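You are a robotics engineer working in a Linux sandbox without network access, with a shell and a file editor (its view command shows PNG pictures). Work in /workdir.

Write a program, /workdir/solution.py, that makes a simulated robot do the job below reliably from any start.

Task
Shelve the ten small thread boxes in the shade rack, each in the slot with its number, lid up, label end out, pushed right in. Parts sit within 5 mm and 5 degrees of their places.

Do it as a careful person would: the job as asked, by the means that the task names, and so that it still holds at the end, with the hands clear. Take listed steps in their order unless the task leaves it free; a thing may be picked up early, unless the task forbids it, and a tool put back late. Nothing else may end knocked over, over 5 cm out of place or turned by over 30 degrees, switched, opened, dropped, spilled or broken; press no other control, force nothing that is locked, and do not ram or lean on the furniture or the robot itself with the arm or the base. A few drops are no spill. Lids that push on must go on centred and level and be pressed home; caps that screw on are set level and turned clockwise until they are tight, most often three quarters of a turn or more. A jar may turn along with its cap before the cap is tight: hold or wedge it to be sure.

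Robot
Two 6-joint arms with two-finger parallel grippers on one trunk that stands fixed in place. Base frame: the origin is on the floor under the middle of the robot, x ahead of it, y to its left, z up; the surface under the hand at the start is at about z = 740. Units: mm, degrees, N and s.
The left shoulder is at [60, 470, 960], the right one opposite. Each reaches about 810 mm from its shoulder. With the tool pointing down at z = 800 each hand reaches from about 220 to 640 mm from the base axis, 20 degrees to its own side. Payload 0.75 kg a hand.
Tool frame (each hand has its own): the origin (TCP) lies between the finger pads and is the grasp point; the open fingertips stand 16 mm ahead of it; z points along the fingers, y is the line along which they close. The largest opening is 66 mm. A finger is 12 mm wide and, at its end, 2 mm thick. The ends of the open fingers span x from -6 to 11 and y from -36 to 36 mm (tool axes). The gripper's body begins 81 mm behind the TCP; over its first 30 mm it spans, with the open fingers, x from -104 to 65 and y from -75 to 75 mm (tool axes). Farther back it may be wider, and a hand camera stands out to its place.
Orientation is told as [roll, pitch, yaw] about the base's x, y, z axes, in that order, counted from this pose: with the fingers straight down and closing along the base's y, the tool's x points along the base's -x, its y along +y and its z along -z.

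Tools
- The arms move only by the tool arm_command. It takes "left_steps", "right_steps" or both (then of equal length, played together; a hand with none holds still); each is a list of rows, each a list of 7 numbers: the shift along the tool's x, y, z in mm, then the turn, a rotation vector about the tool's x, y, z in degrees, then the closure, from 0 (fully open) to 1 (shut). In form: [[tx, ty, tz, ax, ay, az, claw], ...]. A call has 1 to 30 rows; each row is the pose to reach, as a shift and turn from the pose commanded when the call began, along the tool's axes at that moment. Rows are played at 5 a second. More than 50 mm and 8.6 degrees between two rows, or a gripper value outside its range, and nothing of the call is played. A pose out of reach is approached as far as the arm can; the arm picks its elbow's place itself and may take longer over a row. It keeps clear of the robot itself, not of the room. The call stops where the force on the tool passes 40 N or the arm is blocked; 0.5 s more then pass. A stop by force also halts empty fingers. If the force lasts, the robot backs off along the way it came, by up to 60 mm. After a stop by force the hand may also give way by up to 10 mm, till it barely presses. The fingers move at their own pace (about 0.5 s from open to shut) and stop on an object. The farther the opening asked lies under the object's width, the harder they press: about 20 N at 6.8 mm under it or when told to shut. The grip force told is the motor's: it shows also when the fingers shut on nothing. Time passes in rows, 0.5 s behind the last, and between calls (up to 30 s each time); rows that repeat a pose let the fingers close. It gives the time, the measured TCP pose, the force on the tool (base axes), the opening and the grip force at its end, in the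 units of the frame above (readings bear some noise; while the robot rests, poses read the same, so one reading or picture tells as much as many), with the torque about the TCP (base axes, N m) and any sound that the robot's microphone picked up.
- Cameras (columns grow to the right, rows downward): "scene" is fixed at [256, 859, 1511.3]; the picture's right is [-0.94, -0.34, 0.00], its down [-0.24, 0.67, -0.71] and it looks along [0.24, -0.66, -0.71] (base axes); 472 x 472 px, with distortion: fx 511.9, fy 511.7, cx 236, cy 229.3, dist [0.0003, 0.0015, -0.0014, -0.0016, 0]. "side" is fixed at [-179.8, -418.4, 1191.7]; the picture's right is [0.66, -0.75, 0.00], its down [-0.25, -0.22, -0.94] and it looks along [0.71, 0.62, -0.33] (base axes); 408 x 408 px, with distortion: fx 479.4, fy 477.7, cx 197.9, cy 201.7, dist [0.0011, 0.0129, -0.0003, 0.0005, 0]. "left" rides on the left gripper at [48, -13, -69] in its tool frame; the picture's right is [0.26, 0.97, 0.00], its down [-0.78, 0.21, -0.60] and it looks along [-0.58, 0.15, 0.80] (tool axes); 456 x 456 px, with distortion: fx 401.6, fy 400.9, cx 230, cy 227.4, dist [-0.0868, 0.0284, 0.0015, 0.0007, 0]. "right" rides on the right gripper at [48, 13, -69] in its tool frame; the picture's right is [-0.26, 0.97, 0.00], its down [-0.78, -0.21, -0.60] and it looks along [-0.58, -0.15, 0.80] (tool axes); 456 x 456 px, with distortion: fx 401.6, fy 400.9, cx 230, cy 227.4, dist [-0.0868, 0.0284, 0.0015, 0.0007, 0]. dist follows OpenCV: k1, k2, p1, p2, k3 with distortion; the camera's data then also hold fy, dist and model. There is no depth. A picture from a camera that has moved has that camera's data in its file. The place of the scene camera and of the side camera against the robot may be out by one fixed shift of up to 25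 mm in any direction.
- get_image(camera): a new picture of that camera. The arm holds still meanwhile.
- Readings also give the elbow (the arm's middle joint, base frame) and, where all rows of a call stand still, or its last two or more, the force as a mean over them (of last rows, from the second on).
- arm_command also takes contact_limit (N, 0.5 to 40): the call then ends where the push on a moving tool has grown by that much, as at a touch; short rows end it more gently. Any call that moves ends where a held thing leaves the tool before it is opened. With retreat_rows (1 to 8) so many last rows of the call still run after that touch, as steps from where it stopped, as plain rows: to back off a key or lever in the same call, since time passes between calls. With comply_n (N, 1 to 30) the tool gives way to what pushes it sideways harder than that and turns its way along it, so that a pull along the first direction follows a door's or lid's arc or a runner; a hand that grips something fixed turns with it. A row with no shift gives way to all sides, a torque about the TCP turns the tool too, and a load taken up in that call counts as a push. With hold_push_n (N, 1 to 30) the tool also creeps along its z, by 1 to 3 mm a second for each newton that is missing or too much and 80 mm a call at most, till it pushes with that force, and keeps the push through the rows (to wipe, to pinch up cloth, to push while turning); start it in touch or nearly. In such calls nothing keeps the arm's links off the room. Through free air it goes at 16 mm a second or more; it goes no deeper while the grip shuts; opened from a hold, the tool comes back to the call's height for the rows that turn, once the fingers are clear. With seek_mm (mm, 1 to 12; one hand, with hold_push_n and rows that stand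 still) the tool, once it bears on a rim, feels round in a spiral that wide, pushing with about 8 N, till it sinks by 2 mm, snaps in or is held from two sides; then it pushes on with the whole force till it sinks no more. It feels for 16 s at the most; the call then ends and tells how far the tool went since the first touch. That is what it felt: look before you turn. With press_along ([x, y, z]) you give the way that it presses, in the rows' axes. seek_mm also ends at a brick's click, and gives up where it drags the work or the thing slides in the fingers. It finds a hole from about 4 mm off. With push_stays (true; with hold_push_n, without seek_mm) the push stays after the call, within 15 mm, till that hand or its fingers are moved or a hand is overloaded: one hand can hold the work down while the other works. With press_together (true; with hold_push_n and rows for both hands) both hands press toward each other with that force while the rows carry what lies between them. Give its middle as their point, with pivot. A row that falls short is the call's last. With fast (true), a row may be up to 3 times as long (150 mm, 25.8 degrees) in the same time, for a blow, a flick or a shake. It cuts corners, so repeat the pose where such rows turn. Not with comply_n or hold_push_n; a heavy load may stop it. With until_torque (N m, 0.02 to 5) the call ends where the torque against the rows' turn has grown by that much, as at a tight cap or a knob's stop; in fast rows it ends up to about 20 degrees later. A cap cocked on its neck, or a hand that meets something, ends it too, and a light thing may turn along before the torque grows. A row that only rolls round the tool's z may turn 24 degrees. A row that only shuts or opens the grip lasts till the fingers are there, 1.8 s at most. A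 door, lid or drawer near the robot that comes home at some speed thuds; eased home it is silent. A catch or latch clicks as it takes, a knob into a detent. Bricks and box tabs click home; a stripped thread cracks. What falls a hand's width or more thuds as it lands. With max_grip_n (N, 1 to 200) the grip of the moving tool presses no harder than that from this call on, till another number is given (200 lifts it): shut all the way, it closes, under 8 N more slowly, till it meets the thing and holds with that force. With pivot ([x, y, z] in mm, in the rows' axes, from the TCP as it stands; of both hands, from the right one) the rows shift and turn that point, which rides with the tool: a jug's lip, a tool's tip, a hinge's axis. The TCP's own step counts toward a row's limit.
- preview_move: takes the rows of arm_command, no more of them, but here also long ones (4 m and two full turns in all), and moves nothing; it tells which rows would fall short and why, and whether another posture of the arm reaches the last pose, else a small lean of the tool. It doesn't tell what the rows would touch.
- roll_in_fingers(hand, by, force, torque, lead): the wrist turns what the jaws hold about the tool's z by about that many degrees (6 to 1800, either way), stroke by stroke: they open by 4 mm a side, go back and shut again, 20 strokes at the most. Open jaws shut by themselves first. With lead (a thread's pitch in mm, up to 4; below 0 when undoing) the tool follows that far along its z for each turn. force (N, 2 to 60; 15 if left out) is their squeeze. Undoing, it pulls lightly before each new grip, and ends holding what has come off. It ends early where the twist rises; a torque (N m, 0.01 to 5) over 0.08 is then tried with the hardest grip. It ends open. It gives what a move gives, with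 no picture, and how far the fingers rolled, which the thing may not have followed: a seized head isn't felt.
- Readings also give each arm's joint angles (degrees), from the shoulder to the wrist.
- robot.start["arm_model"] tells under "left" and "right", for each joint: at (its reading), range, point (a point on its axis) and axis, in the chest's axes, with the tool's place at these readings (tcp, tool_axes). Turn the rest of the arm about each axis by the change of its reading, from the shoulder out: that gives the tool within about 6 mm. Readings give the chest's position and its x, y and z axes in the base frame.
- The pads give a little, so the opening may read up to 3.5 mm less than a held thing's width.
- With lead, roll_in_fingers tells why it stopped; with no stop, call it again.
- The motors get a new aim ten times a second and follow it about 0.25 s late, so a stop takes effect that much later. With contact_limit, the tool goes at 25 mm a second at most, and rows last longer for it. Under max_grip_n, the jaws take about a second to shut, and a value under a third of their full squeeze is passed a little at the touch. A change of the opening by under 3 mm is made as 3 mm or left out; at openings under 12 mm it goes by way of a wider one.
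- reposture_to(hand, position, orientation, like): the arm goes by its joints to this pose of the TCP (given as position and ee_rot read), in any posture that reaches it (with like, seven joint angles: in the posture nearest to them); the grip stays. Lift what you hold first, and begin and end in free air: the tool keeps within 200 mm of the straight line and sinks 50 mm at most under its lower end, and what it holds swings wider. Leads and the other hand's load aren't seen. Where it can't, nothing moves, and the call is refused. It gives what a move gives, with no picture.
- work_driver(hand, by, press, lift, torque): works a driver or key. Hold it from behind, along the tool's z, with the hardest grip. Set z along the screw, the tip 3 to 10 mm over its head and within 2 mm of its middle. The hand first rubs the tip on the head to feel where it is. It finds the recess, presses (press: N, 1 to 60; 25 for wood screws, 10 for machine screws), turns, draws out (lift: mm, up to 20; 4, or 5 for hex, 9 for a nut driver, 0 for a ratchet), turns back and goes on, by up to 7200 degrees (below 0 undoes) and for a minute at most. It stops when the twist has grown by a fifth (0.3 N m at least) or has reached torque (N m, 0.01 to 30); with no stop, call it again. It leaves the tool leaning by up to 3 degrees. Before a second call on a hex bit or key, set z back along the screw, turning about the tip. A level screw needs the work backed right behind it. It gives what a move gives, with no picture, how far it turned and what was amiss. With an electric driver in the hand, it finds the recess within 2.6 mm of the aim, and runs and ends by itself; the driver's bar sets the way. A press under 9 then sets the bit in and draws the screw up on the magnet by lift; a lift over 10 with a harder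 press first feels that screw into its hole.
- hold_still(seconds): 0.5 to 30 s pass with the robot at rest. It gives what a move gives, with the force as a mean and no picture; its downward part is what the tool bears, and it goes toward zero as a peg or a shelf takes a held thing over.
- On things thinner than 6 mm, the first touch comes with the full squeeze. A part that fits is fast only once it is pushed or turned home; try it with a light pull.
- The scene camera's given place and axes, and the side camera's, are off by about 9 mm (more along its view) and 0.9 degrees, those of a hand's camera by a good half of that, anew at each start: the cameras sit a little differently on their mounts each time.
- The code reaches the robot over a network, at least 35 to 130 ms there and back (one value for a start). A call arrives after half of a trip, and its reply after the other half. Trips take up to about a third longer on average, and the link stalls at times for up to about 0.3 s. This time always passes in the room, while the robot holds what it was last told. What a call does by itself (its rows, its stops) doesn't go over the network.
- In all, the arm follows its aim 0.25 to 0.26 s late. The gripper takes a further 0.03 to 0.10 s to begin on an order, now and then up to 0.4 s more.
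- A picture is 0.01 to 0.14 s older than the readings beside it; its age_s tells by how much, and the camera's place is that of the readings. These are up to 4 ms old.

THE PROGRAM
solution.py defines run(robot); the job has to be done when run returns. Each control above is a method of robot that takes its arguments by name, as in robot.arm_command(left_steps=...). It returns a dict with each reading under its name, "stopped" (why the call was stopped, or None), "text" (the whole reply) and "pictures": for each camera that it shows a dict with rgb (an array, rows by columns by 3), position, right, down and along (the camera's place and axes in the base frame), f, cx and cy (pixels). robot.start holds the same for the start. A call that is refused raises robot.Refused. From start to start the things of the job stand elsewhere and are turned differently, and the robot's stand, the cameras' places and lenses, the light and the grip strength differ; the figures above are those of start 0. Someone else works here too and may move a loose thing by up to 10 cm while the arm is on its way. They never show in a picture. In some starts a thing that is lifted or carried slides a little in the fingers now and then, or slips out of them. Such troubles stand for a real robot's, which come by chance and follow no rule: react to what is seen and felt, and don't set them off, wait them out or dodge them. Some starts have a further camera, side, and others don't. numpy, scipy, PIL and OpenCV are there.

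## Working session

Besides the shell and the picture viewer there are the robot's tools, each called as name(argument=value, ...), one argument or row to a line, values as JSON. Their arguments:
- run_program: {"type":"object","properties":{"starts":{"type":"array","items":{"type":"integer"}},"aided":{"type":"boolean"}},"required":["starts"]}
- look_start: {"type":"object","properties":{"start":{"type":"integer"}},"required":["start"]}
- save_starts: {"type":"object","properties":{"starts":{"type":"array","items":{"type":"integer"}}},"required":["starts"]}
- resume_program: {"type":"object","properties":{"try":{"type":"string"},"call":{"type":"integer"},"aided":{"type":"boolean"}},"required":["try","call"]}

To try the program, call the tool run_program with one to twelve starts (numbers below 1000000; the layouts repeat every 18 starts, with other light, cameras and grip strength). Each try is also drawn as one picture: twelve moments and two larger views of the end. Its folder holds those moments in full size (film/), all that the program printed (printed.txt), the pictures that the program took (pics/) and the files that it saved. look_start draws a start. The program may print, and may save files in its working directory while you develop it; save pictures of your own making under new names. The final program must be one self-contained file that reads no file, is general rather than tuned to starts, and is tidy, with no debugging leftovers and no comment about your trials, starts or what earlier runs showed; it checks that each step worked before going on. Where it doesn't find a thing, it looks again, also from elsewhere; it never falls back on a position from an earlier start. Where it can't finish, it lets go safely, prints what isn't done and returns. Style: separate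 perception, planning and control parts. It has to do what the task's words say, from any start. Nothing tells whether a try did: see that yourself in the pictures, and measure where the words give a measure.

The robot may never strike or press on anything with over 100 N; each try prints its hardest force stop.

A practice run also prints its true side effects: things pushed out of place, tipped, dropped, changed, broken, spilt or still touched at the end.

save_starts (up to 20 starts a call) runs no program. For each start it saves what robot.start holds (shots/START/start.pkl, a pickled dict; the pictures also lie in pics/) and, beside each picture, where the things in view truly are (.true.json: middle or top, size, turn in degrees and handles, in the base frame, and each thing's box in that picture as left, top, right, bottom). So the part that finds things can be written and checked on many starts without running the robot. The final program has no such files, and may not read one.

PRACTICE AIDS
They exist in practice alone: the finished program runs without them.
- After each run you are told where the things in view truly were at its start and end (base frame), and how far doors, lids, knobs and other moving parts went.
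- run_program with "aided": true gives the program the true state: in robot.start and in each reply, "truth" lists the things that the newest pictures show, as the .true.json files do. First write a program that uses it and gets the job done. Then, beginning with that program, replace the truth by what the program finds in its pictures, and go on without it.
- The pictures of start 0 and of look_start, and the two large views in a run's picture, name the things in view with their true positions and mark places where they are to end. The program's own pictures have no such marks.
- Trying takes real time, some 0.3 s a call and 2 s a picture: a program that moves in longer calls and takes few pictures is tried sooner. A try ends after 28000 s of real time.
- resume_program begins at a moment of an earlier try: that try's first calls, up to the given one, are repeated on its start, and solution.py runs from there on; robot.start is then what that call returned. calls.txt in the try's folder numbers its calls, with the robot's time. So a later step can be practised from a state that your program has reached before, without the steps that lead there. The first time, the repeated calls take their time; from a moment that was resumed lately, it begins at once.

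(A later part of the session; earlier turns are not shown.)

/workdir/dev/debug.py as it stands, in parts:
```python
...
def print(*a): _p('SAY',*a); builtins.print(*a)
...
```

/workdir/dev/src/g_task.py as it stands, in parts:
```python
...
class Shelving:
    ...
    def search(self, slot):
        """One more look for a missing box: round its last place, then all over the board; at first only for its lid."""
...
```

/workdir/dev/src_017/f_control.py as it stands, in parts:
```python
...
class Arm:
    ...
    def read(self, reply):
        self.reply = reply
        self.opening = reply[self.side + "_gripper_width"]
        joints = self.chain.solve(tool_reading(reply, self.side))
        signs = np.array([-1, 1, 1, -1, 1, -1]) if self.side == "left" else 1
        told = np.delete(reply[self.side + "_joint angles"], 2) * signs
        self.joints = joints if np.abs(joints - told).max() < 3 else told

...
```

run_program(
  starts=[60,61,62,63,64,65,66,67,68,69,70,71],
)

```text
start 60: the program ran to its end; ended at 778 s after 412 calls; force stops 0; side effects: none; picture: runs/020_start60/film.png
truly, at the start (base frame, mm): small thread box middle [357.0, 5.0, 767.0], turned -68.0 degrees; small thread box middle [395.0, 589.0, 767.0], turned -89.0 degrees; small thread box middle [550.0, 35.0, 767.0], turned -91.0 degrees; small thread box middle [382.0, 391.0, 767.0], turned 36.0 degrees; small thread box middle [414.0, 127.0, 767.0], turned 134.0 degrees; small thread box middle [550.0, 445.0, 767.0], turned 89.0 degrees; small thread box middle [550.0, -50.0, 767.0], turned -89.0 degrees; small thread box middle [390.0, 507.0, 767.0], turned -90.0 degrees; small thread box middle [395.0, -109.0, 767.0], turned 91.0 degrees; small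 thread box middle [562.0, 560.0, 767.0], turned -74.0 degrees; shade rack middle [584.0, 240.0, 821.0], turned -90.0 degrees
truly, at the end (base frame, mm): small thread box middle [595.0, 352.0, 867.0], turned -90.0 degrees; small thread box middle [595.0, 295.0, 867.0], turned -90.0 degrees; small thread box middle [595.0, 239.0, 867.0], turned -90.0 degrees; small thread box middle [595.0, 183.0, 867.0], turned -90.0 degrees; small thread box middle [595.0, 129.0, 867.0], turned -90.0 degrees; small thread box middle [595.0, 353.0, 801.0], turned -90.0 degrees; small thread box middle [595.0, 296.0, 801.0], turned -90.0 degrees; small thread box middle [595.0, 240.0, 801.0], turned -90.0 degrees; small thread box middle [595.0, 183.0, 801.0], turned -90.0 degrees; small thread box middle [595.0, 128.0, 801.0], turned -90.0 degrees; knurled nut middle [555.0, -500.0, 825.0], turned -90.0 degrees; orange banded cone middle [365.0, 677.0, 787.0], turned 70.0 degrees; cracked drive wheel middle [555.0, -500.0, 809.0], turned 0.0 degrees; purple banded cone middle [443.0, 677.0, 787.0], turned -150.0 degrees; new drive wheel middle [535.0, -380.0, 768.0], turned 0.0 degrees; bobbin winder middle [555.0, -550.0, 790.0], turned -90.0 degrees
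Trying again: things are not where they were.
Trying again: the box cannot be shelved as it is held.

start 61: the program ran to its end; ended at 758 s after 387 calls; force stops 0; side effects: none; picture: runs/020_start61/film.png
truly, at the start (base frame, mm): small thread box middle [390.0, -77.0, 767.0], turned -90.0 degrees; small thread box middle [395.0, 539.0, 767.0], turned -89.0 degrees; small thread box middle [550.0, -15.0, 767.0], turned -91.0 degrees; small thread box middle [355.0, 339.0, 767.0], turned 87.0 degrees; small thread box middle [454.0, 92.0, 767.0], turned -174.0 degrees; small thread box middle [550.0, 395.0, 767.0], turned 89.0 degrees; small thread box middle [550.0, -100.0, 767.0], turned -89.0 degrees; small thread box middle [390.0, 457.0, 767.0], turned -90.0 degrees; small thread box middle [395.0, -159.0, 767.0], turned 91.0 degrees; small thread box middle [566.0, 505.0, 767.0], turned 36.0 degrees; shade rack middle [584.0, 190.0, 821.0], turned -90.0 degrees; shade rack board middle [585.0, 190.0, 743.0], turned -90.0 degrees; new drive wheel middle [535.0, -430.0, 768.0], turned 0.0 degrees
truly, at the end (base frame, mm): small thread box middle [595.0, 303.0, 867.0], turned -90.0 degrees; small thread box middle [595.0, 247.0, 867.0], turned -90.0 degrees; small thread box middle [595.0, 190.0, 867.0], turned -90.0 degrees; small thread box middle [595.0, 134.0, 867.0], turned -90.0 degrees; small thread box middle [595.0, 79.0, 867.0], turned -90.0 degrees; small thread box middle [595.0, 303.0, 801.0], turned -90.0 degrees; small thread box middle [595.0, 247.0, 801.0], turned -90.0 degrees; small thread box middle [595.0, 191.0, 801.0], turned -90.0 degrees; small thread box middle [595.0, 135.0, 801.0], turned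 -90.0 degrees; small thread box middle [595.0, 77.0, 801.0], turned -90.0 degrees; orange banded cone middle [365.0, 627.0, 787.0], turned 70.0 degrees; purple banded cone middle [443.0, 627.0, 787.0], turned -150.0 degrees; knurled nut middle [555.0, -550.0, 825.0], turned -90.0 degrees; pink banded cone middle [365.0, 705.0, 787.0], turned 0.0 degrees; cracked drive wheel middle [555.0, -550.0, 809.0], turned 0.0 degrees; new drive wheel middle [535.0, -430.0, 768.0], turned 0.0 degrees

start 62: the program ran to its end; ended at 800 s after 413 calls; force stops 0; side effects: none; picture: runs/020_start62/film.png
truly, at the start (base frame, mm): small thread box middle [340.0, -127.0, 767.0], turned -90.0 degrees; small thread box middle [345.0, 489.0, 767.0], turned -89.0 degrees; small thread box middle [500.0, -65.0, 767.0], turned -91.0 degrees; small thread box middle [328.0, 254.0, 767.0], turned 155.0 degrees; small thread box middle [294.0, 23.0, 767.0], turned 13.0 degrees; small thread box middle [500.0, 345.0, 767.0], turned 89.0 degrees; small thread box middle [493.0, -185.0, 767.0], turned 31.0 degrees; small thread box middle [340.0, 407.0, 767.0], turned -90.0 degrees; small thread box middle [345.0, -209.0, 767.0], turned 91.0 degrees; small thread box middle [535.0, 436.0, 767.0], turned -59.0 degrees; shade rack middle [534.0, 140.0, 821.0], turned -90.0 degrees; shade rack board middle [535.0, 140.0, 743.0], turned -90.0 degrees
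truly, at the end (base frame, mm): small thread box middle [545.0, 252.0, 867.0], turned -90.0 degrees; small thread box middle [545.0, 196.0, 867.0], turned -90.0 degrees; small thread box middle [545.0, 141.0, 867.0], turned -90.0 degrees; small thread box middle [545.0, 85.0, 867.0], turned -90.0 degrees; small thread box middle [545.0, 29.0, 867.0], turned -90.0 degrees; small thread box middle [545.0, 251.0, 801.0], turned -90.0 degrees; small thread box middle [545.0, 196.0, 801.0], turned -90.0 degrees; small thread box middle [545.0, 140.0, 801.0], turned -90.0 degrees; small thread box middle [545.0, 84.0, 801.0], turned -90.0 degrees; small thread box middle [545.0, 29.0, 801.0], turned -90.0 degrees; orange banded cone middle [315.0, 577.0, 787.0], turned 70.0 degrees; purple banded cone middle [393.0, 577.0, 787.0], turned -150.0 degrees; pink banded cone middle [315.0, 655.0, 787.0], turned 0.0 degrees; knurled nut middle [505.0, -600.0, 825.0], turned -90.0 degrees; teal banded cone middle [393.0, 655.0, 787.0], turned 140.0 degrees; new drive wheel middle [485.0, -480.0, 768.0], turned 0.0 degrees

start 63: the program ran to its end; ended at 657 s after 359 calls; force stops 0; side effects: none; picture: runs/020_start63/film.png
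truly, at the start (base frame, mm): small thread box middle [390.0, 23.0, 767.0], turned -90.0 degrees; small thread box middle [395.0, 639.0, 767.0], turned -89.0 degrees; small thread box middle [550.0, 85.0, 767.0], turned -91.0 degrees; small thread box middle [344.0, 489.0, 767.0], turned 95.0 degrees; small thread box middle [368.0, 148.0, 767.0], turned -27.0 degrees; small thread box middle [577.0, 495.0, 767.0], turned -112.0 degrees; small thread box middle [539.0, -48.0, 767.0], turned -130.0 degrees; small thread box middle [390.0, 557.0, 767.0], turned -90.0 degrees; small thread box middle [355.0, -78.0, 767.0], turned 148.0 degrees; small thread box middle [550.0, 580.0, 767.0], turned -89.0 degrees; shade rack middle [584.0, 290.0, 821.0], turned -90.0 degrees; shade rack board middle [585.0, 290.0, 743.0], turned -90.0 degrees
truly, at the end (base frame, mm): small thread box middle [595.0, 403.0, 867.0], turned -90.0 degrees; small thread box middle [595.0, 347.0, 867.0], turned -90.0 degrees; small thread box middle [595.0, 291.0, 867.0], turned -90.0 degrees; small thread box middle [595.0, 234.0, 867.0], turned -90.0 degrees; small thread box middle [595.0, 178.0, 867.0], turned -90.0 degrees; small thread box middle [595.0, 403.0, 801.0], turned -90.0 degrees; small thread box middle [595.0, 347.0, 801.0], turned -90.0 degrees; small thread box middle [595.0, 290.0, 801.0], turned -90.0 degrees; small thread box middle [595.0, 234.0, 801.0], turned -90.0 degrees; small thread box middle [595.0, 178.0, 801.0], turned -90.0 degrees; knurled nut middle [555.0, -450.0, 825.0], turned -90.0 degrees; cracked drive wheel middle [555.0, -450.0, 809.0], turned 0.0 degrees; orange banded cone middle [365.0, 727.0, 787.0], turned 70.0 degrees; bobbin winder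 middle [555.0, -500.0, 790.0], turned -90.0 degrees; new drive wheel middle [535.0, -330.0, 768.0], turned 0.0 degrees; purple banded cone middle [443.0, 727.0, 787.0], turned -150.0 degrees

start 64: the program ran to its end; ended at 660 s after 359 calls; force stops 0; side effects: none; picture: runs/020_start64/film.png
truly, at the start (base frame, mm): small thread box middle [390.0, -27.0, 767.0], turned -90.0 degrees; small thread box middle [395.0, 589.0, 767.0], turned -89.0 degrees; small thread box middle [550.0, 35.0, 767.0], turned -91.0 degrees; small thread box middle [393.0, 334.0, 767.0], turned 65.0 degrees; small thread box middle [402.0, 117.0, 767.0], turned -139.0 degrees; small thread box middle [580.0, 463.0, 767.0], turned -96.0 degrees; small thread box middle [535.0, -67.0, 767.0], turned -127.0 degrees; small thread box middle [390.0, 507.0, 767.0], turned -90.0 degrees; small thread box middle [395.0, -109.0, 767.0], turned 91.0 degrees; small thread box middle [541.0, 569.0, 767.0], turned 47.0 degrees; shade rack middle [584.0, 240.0, 821.0], turned -90.0 degrees; shade rack board middle [585.0, 240.0, 743.0], turned -90.0 degrees
truly, at the end (base frame, mm): small thread box middle [595.0, 352.0, 867.0], turned -90.0 degrees; small thread box middle [595.0, 295.0, 867.0], turned -90.0 degrees; small thread box middle [595.0, 241.0, 867.0], turned -90.0 degrees; small thread box middle [595.0, 185.0, 867.0], turned -90.0 degrees; small thread box middle [595.0, 129.0, 867.0], turned -90.0 degrees; small thread box middle [595.0, 353.0, 801.0], turned -90.0 degrees; small thread box middle [595.0, 297.0, 801.0], turned -90.0 degrees; small thread box middle [595.0, 241.0, 801.0], turned -90.0 degrees; small thread box middle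 [595.0, 183.0, 801.0], turned -90.0 degrees; small thread box middle [595.0, 129.0, 801.0], turned -90.0 degrees; knurled nut middle [555.0, -500.0, 825.0], turned -90.0 degrees; orange banded cone middle [365.0, 677.0, 787.0], turned 70.0 degrees; cracked drive wheel middle [555.0, -500.0, 809.0], turned 0.0 degrees; purple banded cone middle [443.0, 677.0, 787.0], turned -150.0 degrees; new drive wheel middle [535.0, -380.0, 768.0], turned 0.0 degrees; bobbin winder middle [555.0, -550.0, 790.0], turned -90.0 degrees

start 65: the program ran to its end; ended at 771 s after 394 calls; force stops 0; side effects: none; picture: runs/020_start65/film.png
truly, at the start (base frame, mm): small thread box middle [390.0, -77.0, 767.0], turned -90.0 degrees; small thread box middle [395.0, 539.0, 767.0], turned -89.0 degrees; small thread box middle [550.0, -15.0, 767.0], turned -91.0 degrees; small thread box middle [412.0, 371.0, 767.0], turned 76.0 degrees; small thread box middle [357.0, 61.0, 767.0], turned -80.0 degrees; small thread box middle [550.0, 395.0, 767.0], turned 89.0 degrees; small thread box middle [509.0, -135.0, 767.0], turned 15.0 degrees; small thread box middle [390.0, 457.0, 767.0], turned -90.0 degrees; small thread box middle [395.0, -159.0, 767.0], turned 91.0 degrees; small thread box middle [541.0, 520.0, 767.0], turned 160.0 degrees; shade rack middle [584.0, 190.0, 821.0], turned -90.0 degrees; shade rack board middle [585.0, 190.0, 743.0], turned -90.0 degrees; peg block middle [535.0, -430.0, 753.0], turned -90.0 degrees
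truly, at the end (base frame, mm): small thread box middle [595.0, 303.0, 867.0], turned -90.0 degrees; small thread box middle [595.0, 247.0, 867.0], turned -90.0 degrees; small thread box middle [595.0, 191.0, 867.0], turned -90.0 degrees; small thread box middle [595.0, 135.0, 867.0], turned -90.0 degrees; small thread box middle [595.0, 79.0, 867.0], turned -90.0 degrees; small thread box middle [595.0, 303.0, 801.0], turned -90.0 degrees; small thread box middle [595.0, 246.0, 801.0], turned -90.0 degrees; small thread box middle [595.0, 190.0, 801.0], turned -90.0 degrees; small thread box middle [595.0, 135.0, 801.0], turned -90.0 degrees; small thread box middle [595.0, 79.0, 801.0], turned -90.0 degrees; orange banded cone middle [365.0, 627.0, 787.0], turned 70.0 degrees; purple banded cone middle [443.0, 627.0, 787.0], turned -150.0 degrees; knurled nut middle [555.0, -550.0, 825.0], turned -90.0 degrees; pink banded cone middle [365.0, 705.0, 787.0], turned 0.0 degrees; cracked drive wheel middle [555.0, -550.0, 809.0], turned 0.0 degrees; new drive wheel middle [535.0, -430.0, 768.0], turned 0.0 degrees

start 66: the program ran to its end; ended at 830 s after 429 calls; force stops 0; side effects: none; picture: runs/020_start66/film.png
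truly, at the start (base frame, mm): small thread box middle [390.0, -127.0, 767.0], turned -90.0 degrees; small thread box middle [452.0, 500.0, 767.0], turned -95.0 degrees; small thread box middle [550.0, -65.0, 767.0], turned -91.0 degrees; small thread box middle [383.0, 254.0, 767.0], turned -136.0 degrees; small thread box middle [429.0, 37.0, 767.0], turned -62.0 degrees; small thread box middle [525.0, 348.0, 767.0], turned 85.0 degrees; small thread box middle [583.0, -168.0, 767.0], turned 110.0 degrees; small thread box middle [390.0, 407.0, 767.0], turned -90.0 degrees; small thread box middle [395.0, -209.0, 767.0], turned 91.0 degrees; small thread box middle [566.0, 478.0, 767.0], turned 170.0 degrees; shade rack middle [584.0, 140.0, 821.0], turned -90.0 degrees; shade rack board middle [585.0, 140.0, 743.0], turned -90.0 degrees; new drive wheel middle [535.0, -480.0, 768.0], turned 0.0 degrees; peg block middle [535.0, -480.0, 753.0], turned -90.0 degrees
truly, at the end (base frame, mm): small thread box middle [595.0, 251.0, 867.0], turned -90.0 degrees; small thread box middle [595.0, 197.0, 867.0], turned -90.0 degrees; small thread box middle [595.0, 141.0, 867.0], turned -90.0 degrees; small thread box middle [595.0, 84.0, 867.0], turned -90.0 degrees; small thread box middle [595.0, 28.0, 867.0], turned -90.0 degrees; small thread box middle [595.0, 252.0, 801.0], turned -90.0 degrees; small thread box middle [595.0, 195.0, 801.0], turned -90.0 degrees; small thread box middle [595.0, 139.0, 801.0], turned -90.0 degrees; small thread box middle [595.0, 83.0, 801.0], turned -90.0 degrees; small thread box middle [595.0, 29.0, 801.0], turned -90.0 degrees; orange banded cone middle [365.0, 577.0, 787.0], turned 70.0 degrees; purple banded cone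 middle [443.0, 577.0, 787.0], turned -150.0 degrees; pink banded cone middle [365.0, 655.0, 787.0], turned 0.0 degrees; teal banded cone middle [443.0, 655.0, 787.0], turned 140.0 degrees; knurled nut middle [555.0, -600.0, 825.0], turned -90.0 degrees; new drive wheel middle [535.0, -480.0, 768.0], turned 0.0 degrees

start 67: the program ran to its end; ended at 739 s after 392 calls; force stops 0; side effects: none; picture: runs/020_start67/film.png
truly, at the start (base frame, mm): small thread box middle [390.0, -27.0, 767.0], turned -90.0 degrees; small thread box middle [395.0, 589.0, 767.0], turned -89.0 degrees; small thread box middle [550.0, 35.0, 767.0], turned -91.0 degrees; small thread box middle [331.0, 363.0, 767.0], turned -5.0 degrees; small thread box middle [428.0, 86.0, 767.0], turned -156.0 degrees; small thread box middle [550.0, 445.0, 767.0], turned 89.0 degrees; small thread box middle [550.0, -50.0, 767.0], turned -89.0 degrees; small thread box middle [390.0, 507.0, 767.0], turned -90.0 degrees; small thread box middle [395.0, -109.0, 767.0], turned 91.0 degrees; small thread box middle [559.0, 565.0, 767.0], turned 170.0 degrees; shade rack middle [584.0, 240.0, 821.0], turned -90.0 degrees; shade rack board middle [585.0, 240.0, 743.0], turned -90.0 degrees; new drive wheel middle [535.0, -380.0, 768.0], turned 0.0 degrees; peg block middle [535.0, -380.0, 753.0], turned -90.0 degrees
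truly, at the end (base frame, mm): small thread box middle [595.0, 353.0, 867.0], turned -90.0 degrees; small thread box middle [595.0, 297.0, 867.0], turned -90.0 degrees; small thread box middle [595.0, 240.0, 867.0], turned -90.0 degrees; small thread box middle [595.0, 185.0, 867.0], turned -90.0 degrees; small thread box middle [595.0, 128.0, 867.0], turned -90.0 degrees; small thread box middle [595.0, 352.0, 801.0], turned -90.0 degrees; small thread box middle [595.0, 297.0, 801.0], turned -90.0 degrees; small thread box middle [595.0, 240.0, 801.0], turned -90.0 degrees; small thread box middle [595.0, 184.0, 801.0], turned -90.0 degrees; small thread box middle [595.0, 127.0, 801.0], turned -90.0 degrees; knurled nut middle [555.0, -500.0, 825.0], turned -90.0 degrees; orange banded cone middle [365.0, 677.0, 787.0], turned 70.0 degrees; cracked drive wheel middle [555.0, -500.0, 809.0], turned 0.0 degrees; purple banded cone middle [443.0, 677.0, 787.0], turned -150.0 degrees; new drive wheel middle [535.0, -380.0, 768.0], turned 0.0 degrees; bobbin winder middle [555.0, -550.0, 790.0], turned -90.0 degrees

start 68: the program ran to its end; ended at 902 s after 475 calls; force stops 0; side effects: none; picture: runs/020_start68/film.png
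truly, at the start (base frame, mm): small thread box middle [390.0, -77.0, 767.0], turned -90.0 degrees; small thread box middle [395.0, 539.0, 767.0], turned -89.0 degrees; small thread box middle [581.0, -12.0, 767.0], turned 90.0 degrees; small thread box middle [373.0, 270.0, 767.0], turned 59.0 degrees; small thread box middle [365.0, 111.0, 767.0], turned 7.0 degrees; small thread box middle [550.0, 395.0, 767.0], turned 89.0 degrees; small thread box middle [550.0, -100.0, 767.0], turned -89.0 degrees; small thread box middle [390.0, 457.0, 767.0], turned -90.0 degrees; small thread box middle [355.0, -170.0, 767.0], turned 77.0 degrees; small thread box middle [550.0, 480.0, 767.0], turned -89.0 degrees; shade rack middle [584.0, 190.0, 821.0], turned -90.0 degrees; shade rack board middle [585.0, 190.0, 743.0], turned -90.0 degrees
truly, at the end (base frame, mm): small thread box middle [595.0, 303.0, 867.0], turned -90.0 degrees; small thread box middle [595.0, 245.0, 867.0], turned -90.0 degrees; small thread box middle [595.0, 191.0, 867.0], turned -90.0 degrees; small thread box middle [595.0, 135.0, 867.0], turned -90.0 degrees; small thread box middle [595.0, 78.0, 867.0], turned -90.0 degrees; small thread box middle [595.0, 302.0, 801.0], turned -90.0 degrees; small thread box middle [595.0, 246.0, 801.0], turned -90.0 degrees; small thread box middle [595.0, 190.0, 801.0], turned -90.0 degrees; small thread box middle [595.0, 135.0, 801.0], turned -90.0 degrees; small thread box middle [595.0, 77.0, 801.0], turned -90.0 degrees; orange banded cone middle [365.0, 627.0, 787.0], turned 70.0 degrees; purple banded cone middle [443.0, 627.0, 787.0], turned -150.0 degrees; knurled nut middle [555.0, -550.0, 825.0], turned -90.0 degrees; cracked drive wheel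 middle [555.0, -550.0, 809.0], turned 0.0 degrees; pink banded cone middle [365.0, 705.0, 787.0], turned 0.0 degrees; new drive wheel middle [535.0, -430.0, 768.0], turned 0.0 degrees
Trying again: the box slipped out.
Trying again: the box slipped out.
Trying again: no free path for the box.
Trying again: no free path for the box.
Trying again: the fingers did not close on the box.
Trying again: no free path for the box.

start 69: the program ran to its end; ended at 754 s after 381 calls; force stops 0; side effects: none; picture: runs/020_start69/film.png
truly, at the start (base frame, mm): small thread box middle [340.0, -27.0, 767.0], turned -90.0 degrees; small thread box middle [345.0, 589.0, 767.0], turned -89.0 degrees; small thread box middle [500.0, 35.0, 767.0], turned -91.0 degrees; small thread box middle [340.0, 425.0, 767.0], turned -91.0 degrees; small thread box middle [336.0, 110.0, 767.0], turned 97.0 degrees; small thread box middle [500.0, 445.0, 767.0], turned 89.0 degrees; small thread box middle [500.0, -50.0, 767.0], turned -89.0 degrees; small thread box middle [340.0, 507.0, 767.0], turned -90.0 degrees; small thread box middle [345.0, -109.0, 767.0], turned 91.0 degrees; small thread box middle [500.0, 530.0, 767.0], turned -89.0 degrees; shade rack middle [534.0, 240.0, 821.0], turned -90.0 degrees; new drive wheel middle [485.0, -380.0, 768.0], turned 0.0 degrees; shade rack board middle [535.0, 240.0, 743.0], turned -90.0 degrees; peg block middle [485.0, -380.0, 753.0], turned -90.0 degrees
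truly, at the end (base frame, mm): small thread box middle [545.0, 352.0, 867.0], turned -90.0 degrees; small thread box middle [545.0, 297.0, 867.0], turned -90.0 degrees; small thread box middle [545.0, 240.0, 867.0], turned -90.0 degrees; small thread box middle [545.0, 184.0, 867.0], turned -90.0 degrees; small thread box middle [545.0, 129.0, 867.0], turned -90.0 degrees; small thread box middle [545.0, 352.0, 801.0], turned -90.0 degrees; small thread box middle [545.0, 295.0, 801.0], turned -90.0 degrees; small thread box middle [545.0, 240.0, 801.0], turned -90.0 degrees; small thread box middle [545.0, 184.0, 801.0], turned -90.0 degrees; small thread box middle [545.0, 128.0, 801.0], turned -90.0 degrees; knurled nut middle [505.0, -500.0, 825.0], turned -90.0 degrees; cracked drive wheel middle [505.0, -500.0, 809.0], turned 0.0 degrees; orange banded cone middle [315.0, 677.0, 787.0], turned 70.0 degrees; purple banded cone middle [393.0, 677.0, 787.0], turned -150.0 degrees; new drive wheel middle [485.0, -380.0, 768.0], turned 0.0 degrees; bobbin winder middle [505.0, -550.0, 790.0], turned -90.0 degrees

start 70: the program ran to its end; ended at 814 s after 418 calls; force stops 0; side effects: none; picture: runs/020_start70/film.png
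truly, at the start (base frame, mm): small thread box middle [340.0, -27.0, 767.0], turned -90.0 degrees; small thread box middle [345.0, 589.0, 767.0], turned -89.0 degrees; small thread box middle [500.0, 35.0, 767.0], turned -91.0 degrees; small thread box middle [368.0, 363.0, 767.0], turned -95.0 degrees; small thread box middle [364.0, 115.0, 767.0], turned 173.0 degrees; small thread box middle [500.0, 445.0, 767.0], turned 89.0 degrees; small thread box middle [492.0, -90.0, 767.0], turned 136.0 degrees; small thread box middle [261.0, 470.0, 767.0], turned -1.0 degrees; small thread box middle [345.0, -109.0, 767.0], turned 91.0 degrees; small thread box middle [500.0, 530.0, 767.0], turned -89.0 degrees; shade rack middle [534.0, 240.0, 821.0], turned -90.0 degrees; shade rack board middle [535.0, 240.0, 743.0], turned -90.0 degrees; new drive wheel middle [485.0, -380.0, 768.0], turned 0.0 degrees; peg block middle [485.0, -380.0, 753.0], turned -90.0 degrees
truly, at the end (base frame, mm): small thread box middle [545.0, 352.0, 867.0], turned -90.0 degrees; small thread box middle [545.0, 297.0, 867.0], turned -90.0 degrees; small thread box middle [545.0, 241.0, 867.0], turned -90.0 degrees; small thread box middle [545.0, 184.0, 867.0], turned -90.0 degrees; small thread box middle [545.0, 127.0, 867.0], turned -90.0 degrees; small thread box middle [545.0, 353.0, 801.0], turned -90.0 degrees; small thread box middle [545.0, 296.0, 801.0], turned -90.0 degrees; small thread box middle [545.0, 239.0, 801.0], turned -90.0 degrees; small thread box middle [545.0, 183.0, 801.0], turned -90.0 degrees; small thread box middle [545.0, 129.0, 801.0], turned -90.0 degrees; knurled nut middle [505.0, -500.0, 825.0], turned -90.0 degrees; cracked drive wheel middle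 [505.0, -500.0, 809.0], turned 0.0 degrees; orange banded cone middle [315.0, 677.0, 787.0], turned 70.0 degrees; purple banded cone middle [393.0, 677.0, 787.0], turned -150.0 degrees; new drive wheel middle [485.0, -380.0, 768.0], turned 0.0 degrees; bobbin winder middle [505.0, -550.0, 790.0], turned -90.0 degrees
Trying again: things are not where they were.

start 71: the program ran to its end; ended at 730 s after 370 calls; force stops 0; side effects: none; picture: runs/020_start71/film.png
truly, at the start (base frame, mm): small thread box middle [390.0, -77.0, 767.0], turned -90.0 degrees; small thread box middle [395.0, 539.0, 767.0], turned -89.0 degrees; small thread box middle [550.0, -15.0, 767.0], turned -91.0 degrees; small thread box middle [429.0, 288.0, 767.0], turned 21.0 degrees; small thread box middle [396.0, 85.0, 767.0], turned 103.0 degrees; small thread box middle [550.0, 395.0, 767.0], turned 89.0 degrees; small thread box middle [550.0, -100.0, 767.0], turned -89.0 degrees; small thread box middle [389.0, 434.0, 767.0], turned 145.0 degrees; small thread box middle [350.0, -155.0, 767.0], turned -100.0 degrees; small thread box middle [551.0, 500.0, 767.0], turned 153.0 degrees; shade rack middle [584.0, 190.0, 821.0], turned -90.0 degrees; new drive wheel middle [535.0, -430.0, 768.0], turned 0.0 degrees; shade rack board middle [585.0, 190.0, 743.0], turned -90.0 degrees; peg block middle [535.0, -430.0, 753.0], turned -90.0 degrees; knurled nut middle [555.0, -550.0, 825.0], turned -90.0 degrees
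truly, at the end (base frame, mm): small thread box middle [595.0, 302.0, 867.0], turned -90.0 degrees; small thread box middle [595.0, 247.0, 867.0], turned -90.0 degrees; small thread box middle [595.0, 191.0, 867.0], turned -90.0 degrees; small thread box middle [595.0, 135.0, 867.0], turned -90.0 degrees; small thread box middle [595.0, 78.0, 867.0], turned -90.0 degrees; small thread box middle [595.0, 303.0, 801.0], turned -90.0 degrees; small thread box middle [595.0, 246.0, 801.0], turned -90.0 degrees; small thread box middle [595.0, 189.0, 801.0], turned -90.0 degrees; small thread box middle [595.0, 135.0, 801.0], turned -90.0 degrees; small thread box middle [595.0, 77.0, 801.0], turned -90.0 degrees; orange banded cone middle [365.0, 627.0, 787.0], turned 70.0 degrees; purple banded cone middle [443.0, 627.0, 787.0], turned -150.0 degrees; knurled nut middle [555.0, -550.0, 825.0], turned -90.0 degrees; pink banded cone middle [365.0, 705.0, 787.0], turned 0.0 degrees; cracked drive wheel middle [555.0, -550.0, 809.0], turned 0.0 degrees; new drive wheel middle [535.0, -430.0, 768.0], turned 0.0 degrees
```

```bash
cd /workdir/runs; for s in 68 60; do echo "== $s"; grep -E "DRAG|RUB|DO |SAY|STOP|PUT_|SEARCH|MISSING|MOVED" 020_start$s/log.txt | sed 's/array//g; s/  */ /g' | cut -c1-200; done; cat /tmp/m0.txt /tmp/m1.txt | grep -E "FAIL|NO|drag|Error|R:[0-9]{3}" | cut -c1-260; wc -l /tmp/m?.txt
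```

```text
== 68
[28 53] DO ('left', (1, 4), '2', ([-34., 3., 12., 0., 0.]), 0, ([364.6, 110.7, 766.7, 0.2, 0.1, 97.4]), None)
[58 111] DO ('left', (0, 4), '2', ([-26., 3., 12., 0., 0.]), 0, ([551.1, 480.5, 767.1, -0. , 0. , 0.6]), None)
[86 162] DO ('left', (1, 0), '11', ([-34., 3., 24., 0., 0.]), 0, ([389.7, -76. , 767. , -0. , 0.1, -0.1]), None)
[113 208] DO ('left', (1, 1), '11', ([-34., 16., 12., 0., 0.]), 0, ([396.4, 540.2, 767. , -0.2, -0. , 1.3]), None)
[143 258] DO ('left', (1, 3), '19', ([-14., 3., 6., 0., 180.]), 0, ([373.9, 271.3, 766.6, 0. , 0.1, 148.7]), ([399.6, 281.1, 119.9]))
[158 287] DO ('left', (1, 3), '2', ([-34., 3., 12., 0., 0.]), 0, ([399. , 281.7, 767.3, 0.6, 0.1, 119.7]), None)
[188 343] DO ('left', (0, 2), '2', ([-26., 3., 6., 0., 0.]), 0, ([391.3, 458. , 767.1, 0.1, 0. , -0.1]), None)
[215 391] DO ('right', (0, 3), '22', ([-14., 3., 6., 0., 0.]), 0, ([ 355. , -168.1, 767. , 0. , -0. , 166.9]), ([369.1, -79. , -80.1]))
[229 438] STOPPED arm_command stopped in row 9 (right hand): the held thing left the tool; the commanded pose is now the measured one
[230 438] SAY Trying again: the box slipped out.
[230 438] SEARCH (0, 3)
[233 444] look 70 r 01:0.98/169 12:1.00/129 03:0.99/102 dtool [-0.2 0.3 -0.1] MOVED 03[ -7.6 1.6 -65.5 -0.4 -0.1 4.4] 
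[233 444] DO ('left', (0, 3), '3', ([-26., 3., 12., 0., 0.]), 0, ([372.1, -78.4, 766.9, 0. , 0. , -55.5]), None)
[276 512] DO ('right', (0, 1), '25', ([-14., 3., 12., 0., 0.]), 0, ([550.4, -99.4, 767. , -0. , -0.1, 0.6]), ([399.4, -19.3, -0.1]))
[292 545] DO ('left', (0, 1), '4', ([-26., 3., 12., 0., 0.]), 0, ([399.4, -19. , 765.9, -0.5, -0.3, 0. ]), None)
[329 612] DO ('left', (0, 0), '31', ([-42., 3., 12., 0., 180.]), 0, ([551.7, 395.3, 767.2, 0.2, 0.2, 179.1]), ([ 430.2, 400.6, -160.1]))
[345 639] DO ('left', (0, 0), '2', ([-26., 3., 12., 0., 0.]), 0, ([ 431.4, 400.3, 767.6, -0.5, -1. , -160.1]), None)
[374 700] DO ('right', (1, 2), '67', ([-42., 3., 42., 0., 180.]), 0, ([ 581.5, -11.4, 767.1, -0.3, -0.1, -179.7]), ([429.4, -19.2, -80.1]))
[384 724] STOPPED arm_command stopped in row 8 (right hand): the held thing left the tool; the commanded pose is now the measured one
[385 724] SAY Trying again: the box slipped out.
[385 724] SEARCH (1, 2)
[388 729] look 110 r rack:1.00/130 03:1.00/41 04:0.98/60 14:0.96/137 12:1.00/129 dtool [-0.3 -0.7 0.3] MOVED 12[ 7.1 1.5 -72.8 1.2 -0.4 1.4] 
[388 729] DO ('right', (1, 2), '57', ([-42., 16., 36., 0., 180.]), 0, ([ 575. , -6.4, 767. , -0.1, -0. , -178.3]), ([429.3, -19.3, -80.1]))
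[388 729] SAY Trying again: no free path for the box.
[388 729] DO ('right', (1, 2), '65', ([-42., 16., 36., 0., 180.]), 0, ([ 575. , -6.4, 767. , -0.1, -0. , -178.3]), ([429.3, -19.3, -80.1]))
[388 729] SAY Trying again: no free path for the box.
[388 729] DO ('right', (1, 2), '67', ([ 34., 10., -36., -18., 0.]), 0, ([ 575. , -6.4, 767. , -0.1, -0. , -178.3]), ([429.3, -19.3, -80.1]))
[399 755] SAY Trying again: the fingers did not close on the box.
[399 755] DO ('right', (1, 2), '73', ([-42., 16., 36., 0., 180.]), 0, ([ 575.2, -6.4, 766.9, -0.1, -0.1, -178.4]), ([429.3, -19.2, -80.1]))
[399 755] SAY Trying again: no free path for the box.
[399 755] DRAG ('right', (1, 2), '10', ([ 21.7, 2.8, 39.2, -41.7, -24. , -114.2]), ([-37.2, -14.7, 0. ]), ([ -9.2, -196.8, 21. , -0.3, -0.1, -178.2]))
[406 779] RUB 4.0 [[13.6, 6.6, 8.1]] time_s: 779.2
[408 783] SEARCH (1, 2)
[411 789] DO ('right', (1, 2), '42', ([-26., 9., 30., 0., 180.]), 0, ([ 556.1, -12.9, 766.9, -0.6, -0.2, -177.7]), ([ 399.4, 40.9, -120.2]))
[429 822] look 120 r rack:0.89/423 00:0.88/76 01:0.86/93 02:0.92/93 03:0.90/93 04:0.86/66 10:0.88/76 11:0.91/88 12:0.99/113 13:1.00/76 14:0.97/77 dtool [-0.7 -0.6 0.1] MOVED 12[ 3.6 -0.5 0.7 0.3 -0.2 
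[429 822] DO ('left', (1, 2), '1', ([-34., 3., 12., 0., 0.]), 0, ([ 396.9, 37.2, 767.3, 0. , -0.5, -120.1]), None)
== 60
[9 17] look 2 l rack:1.00/610 13:0.99/123 dtool [-1.7 -3.5 -0.1] MOVED rack[ 6.8 -17. -0. 0. -0. -0.1] 
[11 24] look 3 l rack:1.00/359 dtool [0.7 3.6 0.4] MOVED rack[ -3.1 -18.3 0. -0. 0. -5.5] 
[15 31] look 5 l rack:0.96/469 13:1.00/53 dtool [ 5.2 7.1 -0.8] MOVED rack[ 4.9 7.5 0. 0. -0. 0.9] 13[ 1.4 -4.6 -0. 0. 0. 0.9] 
[28 57] look 11 r 12:0.99/182 01:1.00/169 03:0.96/129 10:0.91/89 dtool [ 1.8 -6.3 -1.2] MOVED 12[ -9.6 -10. 0.1 -0. 0. -1.1] 
[30 59] DO ('left', (1, 3), '2', ([-34., 3., 12., 0., 0.]), 0, ([379.9, 390.2, 766.9, -0. , 0.1, 125.9]), None)
[58 115] DO ('left', (1, 4), '3', ([-34., 3., 6., 0., 0.]), 0, ([ 413.8, 126.8, 767. , -0.1, -0. , -135.8]), None)
[91 178] DO ('left', (1, 0), '1', ([-34., 3., 12., 0., 0.]), 0, ([356.4, 4.9, 767. , 0. , -0. , 21.7]), None)
[120 226] DO ('left', (0, 2), '2', ([-26., 3., 6., 0., 0.]), 0, ([389.5, 506.8, 767. , 0. , 0. , -0.1]), None)
[151 280] DO ('left', (0, 4), '1', ([-26., 3., 12., 0., 0.]), 0, ([561.6, 559.5, 767.2, -0. , 0.1, 15.9]), None)
[156 289] look 47 l dtool [0. 0. 0.1] MISSING {(0, 4)}
[158 291] SAY Trying again: things are not where they were.
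[158 291] SEARCH (0, 4)
[160 295] look 49 l 00:1.00/104 04:1.00/90 dtool [0.1 0.2 0.1] MOVED 04[-66.1 -8.5 -0.4 0. -0.1 0.2] 
[160 295] DO ('left', (1, 2), '6', ([-34., 3., 24., 0., 0.]), 0, ([549.7, 34.9, 767.1, -0.1, 0.3, -0.7]), None)
[186 340] DO ('left', (1, 1), '10', ([-34., 16., 12., 0., 0.]), 0, ([395.3, 588.5, 766.9, -0. , 0. , 1.4]), None)
[212 388] DO ('left', (0, 4), '5', ([-26., 3., 0., 0., 0.]), 0, ([500.6, 533.4, 767.1, -0. , 0.1, 16. ]), None)
[222 407] SAY Trying again: the box cannot be shelved as it is held.
[222 407] PUT_LOAD_ASIDE 
[229 418] DO ('left', (0, 4), '5', ([-26., 3., 24., 0., 0.]), 0, ([398.6, 59. , 767.5, 0.4, 0.7, 20.1]), None)
[264 470] DO ('right', (0, 3), '21', ([-14., 3., 6., 0., 0.]), 0, ([ 396. , -108.7, 766.8, -0.1, -0. , -178.7]), ([369.8, -60.2, -99.9]))
[284 526] DO ('left', (0, 3), '0', ([-26., 3., 12., 0., 0.]), 0, ([371.2, -60.4, 767.1, 0.5, 0.1, -99.9]), None)
[318 591] DO ('left', (0, 0), '31', ([-42., 3., 12., 0., 180.]), 0, ([550.6, 445. , 767. , 0.2, 0.1, 179.4]), ([ 429.3, 450. , -160. ]))
[333 618] DO ('left', (0, 0), '1', ([-26., 3., 12., 0., 0.]), 0, ([ 427.6, 448.9, 767.8, -0.8, -0.9, -159.9]), None)
[363 682] DO ('right', (0, 1), '29', ([-14., 9., 24., 0., 0.]), 0, ([550.8, -49.8, 766.9, -0. , -0.1, 0.6]), ([429.6, 0.1, 0. ]))
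[379 714] DO ('left', (0, 1), '2', ([-26., 3., 12., 0., 0.]), 0, ([430.3, -0.4, 766.6, -0.2, -0.2, 0.1]), None)
130 4 OK 16 [584. 290.] (1, 2) [  16. -221.  -93.] 28s dragl12[-94. -48.]
157 13 OK 14 [584. 240.] (0, 0) [ 14. 180. 179.] 26s dragl00[-65.  25.]
1085 5 OK 12 [534. 240.] (1, 0) [-109.   65.  -89.] 21s l00R:237 dragl10[-26.  65.]
1106 8 OK 12 [534. 140.] (0, 2) [-112.  -54.   88.] 30s dragl02[-27. -65.]
1281 3 OK 13 [634. 240.] (0, 0) [ -97. -167.  109.] 65s dragl00[-66.  82.]
   64 /tmp/m0.txt
  143 /tmp/m1.txt
  207 total
```

View /workdir/runs/020_start68/film.png

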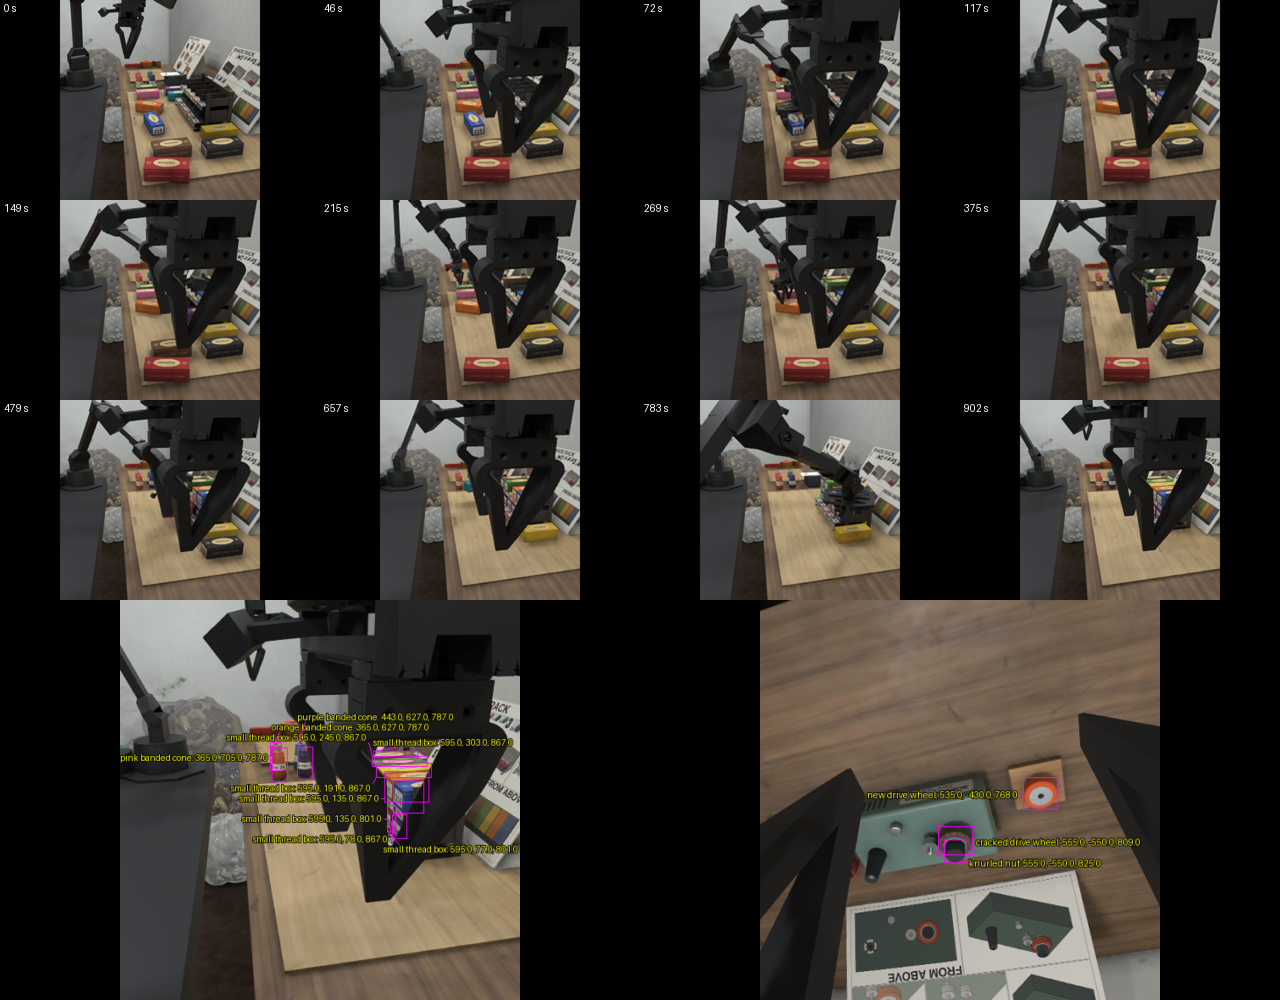

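```bash
cd /workdir/runs; python - <<'E'
import glob,re,collections
for f in sorted(glob.glob('0[12]*_start*/log.txt')+glob.glob('00[89]*_start*/log.txt')):
    L=open(f).read().split('\n'); idx=[i for i,l in enumerate(L) if ' DO (' in l]
    for a,b in zip(idx,idx[1:]+[len(L)]):
        m=re.search(r"DO \('(\w+)', (\(\d, \d\)), '(\d+)', array\(\[(.*?)\]\), (\d)",L[a])
        if not m: continue
        g=[float(x) for x in m.group(4).split(',')]
        say=[l.split('SAY')[1] for l in L[a:b] if 'SAY' in l]
        if g[3]!=0: print(f.split('/')[0],m.group(1),m.group(3),g,m.group(5),say[:1],[re.search(r'held (\[.*?\])',l).group(1) for l in L[a:b] if 'held [' in l][:1])
E
```

```text
011_start3 right 49 [-14.0, 10.0, 12.0, -12.0, 180.0] 0 [] ['[ 18.1  -1.3   7.   17.8 -12.6 178.5]']
012_start0 right 38 [-14.0, 10.0, 12.0, 6.0, 0.0] 0 [] ['[-14.7  -1.1   9.    6.2 -11.8  -0.7]']
013_start34 left 40 [-14.0, 10.0, 0.0, 12.0, 0.0] 0 [] ['[-14.5  -2.3  11.6   8.8   1.2   0.5]']
014_start36 right 37 [-14.0, 10.0, 12.0, 6.0, 0.0] 0 [' Trying again: the box slipped out.'] ['[-13.9  -1.4  11.5   5.6 -11.7   0.8]']
014_start39 right 48 [-14.0, 10.0, 12.0, -12.0, 180.0] 0 [] ['[ 14.4  -2.    9.5  17.6 -12.5 178. ]']
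014_start40 left 51 [14.0, 10.0, 0.0, 12.0, 0.0] 0 [] ['[15.3 -1.6  5.9  6.7  1.3  0.8]']
016_start16 left 99 [-14.0, 10.0, 0.0, -6.0, 180.0] 0 [' Trying again: stopped in row 9 (left hand): the force on the tool passed its limit at 40 N (the readings are from after the stop); the commanded pose is now the measured one.'] ['[ 15.   -1.1  11.2  -2.   -7.3 179. ]']
019_start52 left 40 [-14.0, 10.0, 0.0, -12.0, 180.0] 0 [] ['[ 13.6  -2.    9.   -0.2  -9.2 179. ]']
019_start54 right 38 [-14.0, 10.0, 12.0, 6.0, 0.0] 0 [] ['[-13.2  -1.    8.8   6.  -11.8   0.4]']
019_start57 right 47 [-14.0, 10.0, 12.0, -12.0, 180.0] 0 [] ['[ 13.   -1.7  10.2  18.  -12.9 177.9]']
019_start58 left 51 [14.0, 10.0, 0.0, 12.0, 0.0] 0 [] ['[15.  -2.  10.2  6.1  2.5  1.6]']
019_start59 right 93 [14.0, 10.0, -36.0, -18.0, 180.0] 0 [' Trying again: the fingers did not close on the box.'] []
019_start59 right 102 [34.0, 10.0, -36.0, -18.0, 180.0] 0 [' Trying again: no free path for the box.'] []
019_start59 right 110 [34.0, 10.0, -36.0, -18.0, 180.0] 0 [' Trying again: no free path for the box.'] []
019_start59 right 118 [34.0, 10.0, -36.0, -18.0, 180.0] 0 [' Trying again: no free path for the box.'] []
020_start66 left 36 [-14.0, 10.0, 0.0, 6.0, 0.0] 0 [] ['[-14.3  -1.2  10.4   6.    0.7   0.3]']
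020_start68 right 67 [34.0, 10.0, -36.0, -18.0, 0.0] 0 [' Trying again: the fingers did not close on the box.'] []
020_start70 left 40 [-14.0, 10.0, 0.0, 12.0, 0.0] 0 [] ['[-16.9  -2.7  11.1   6.4   1.5   1.6]']
```

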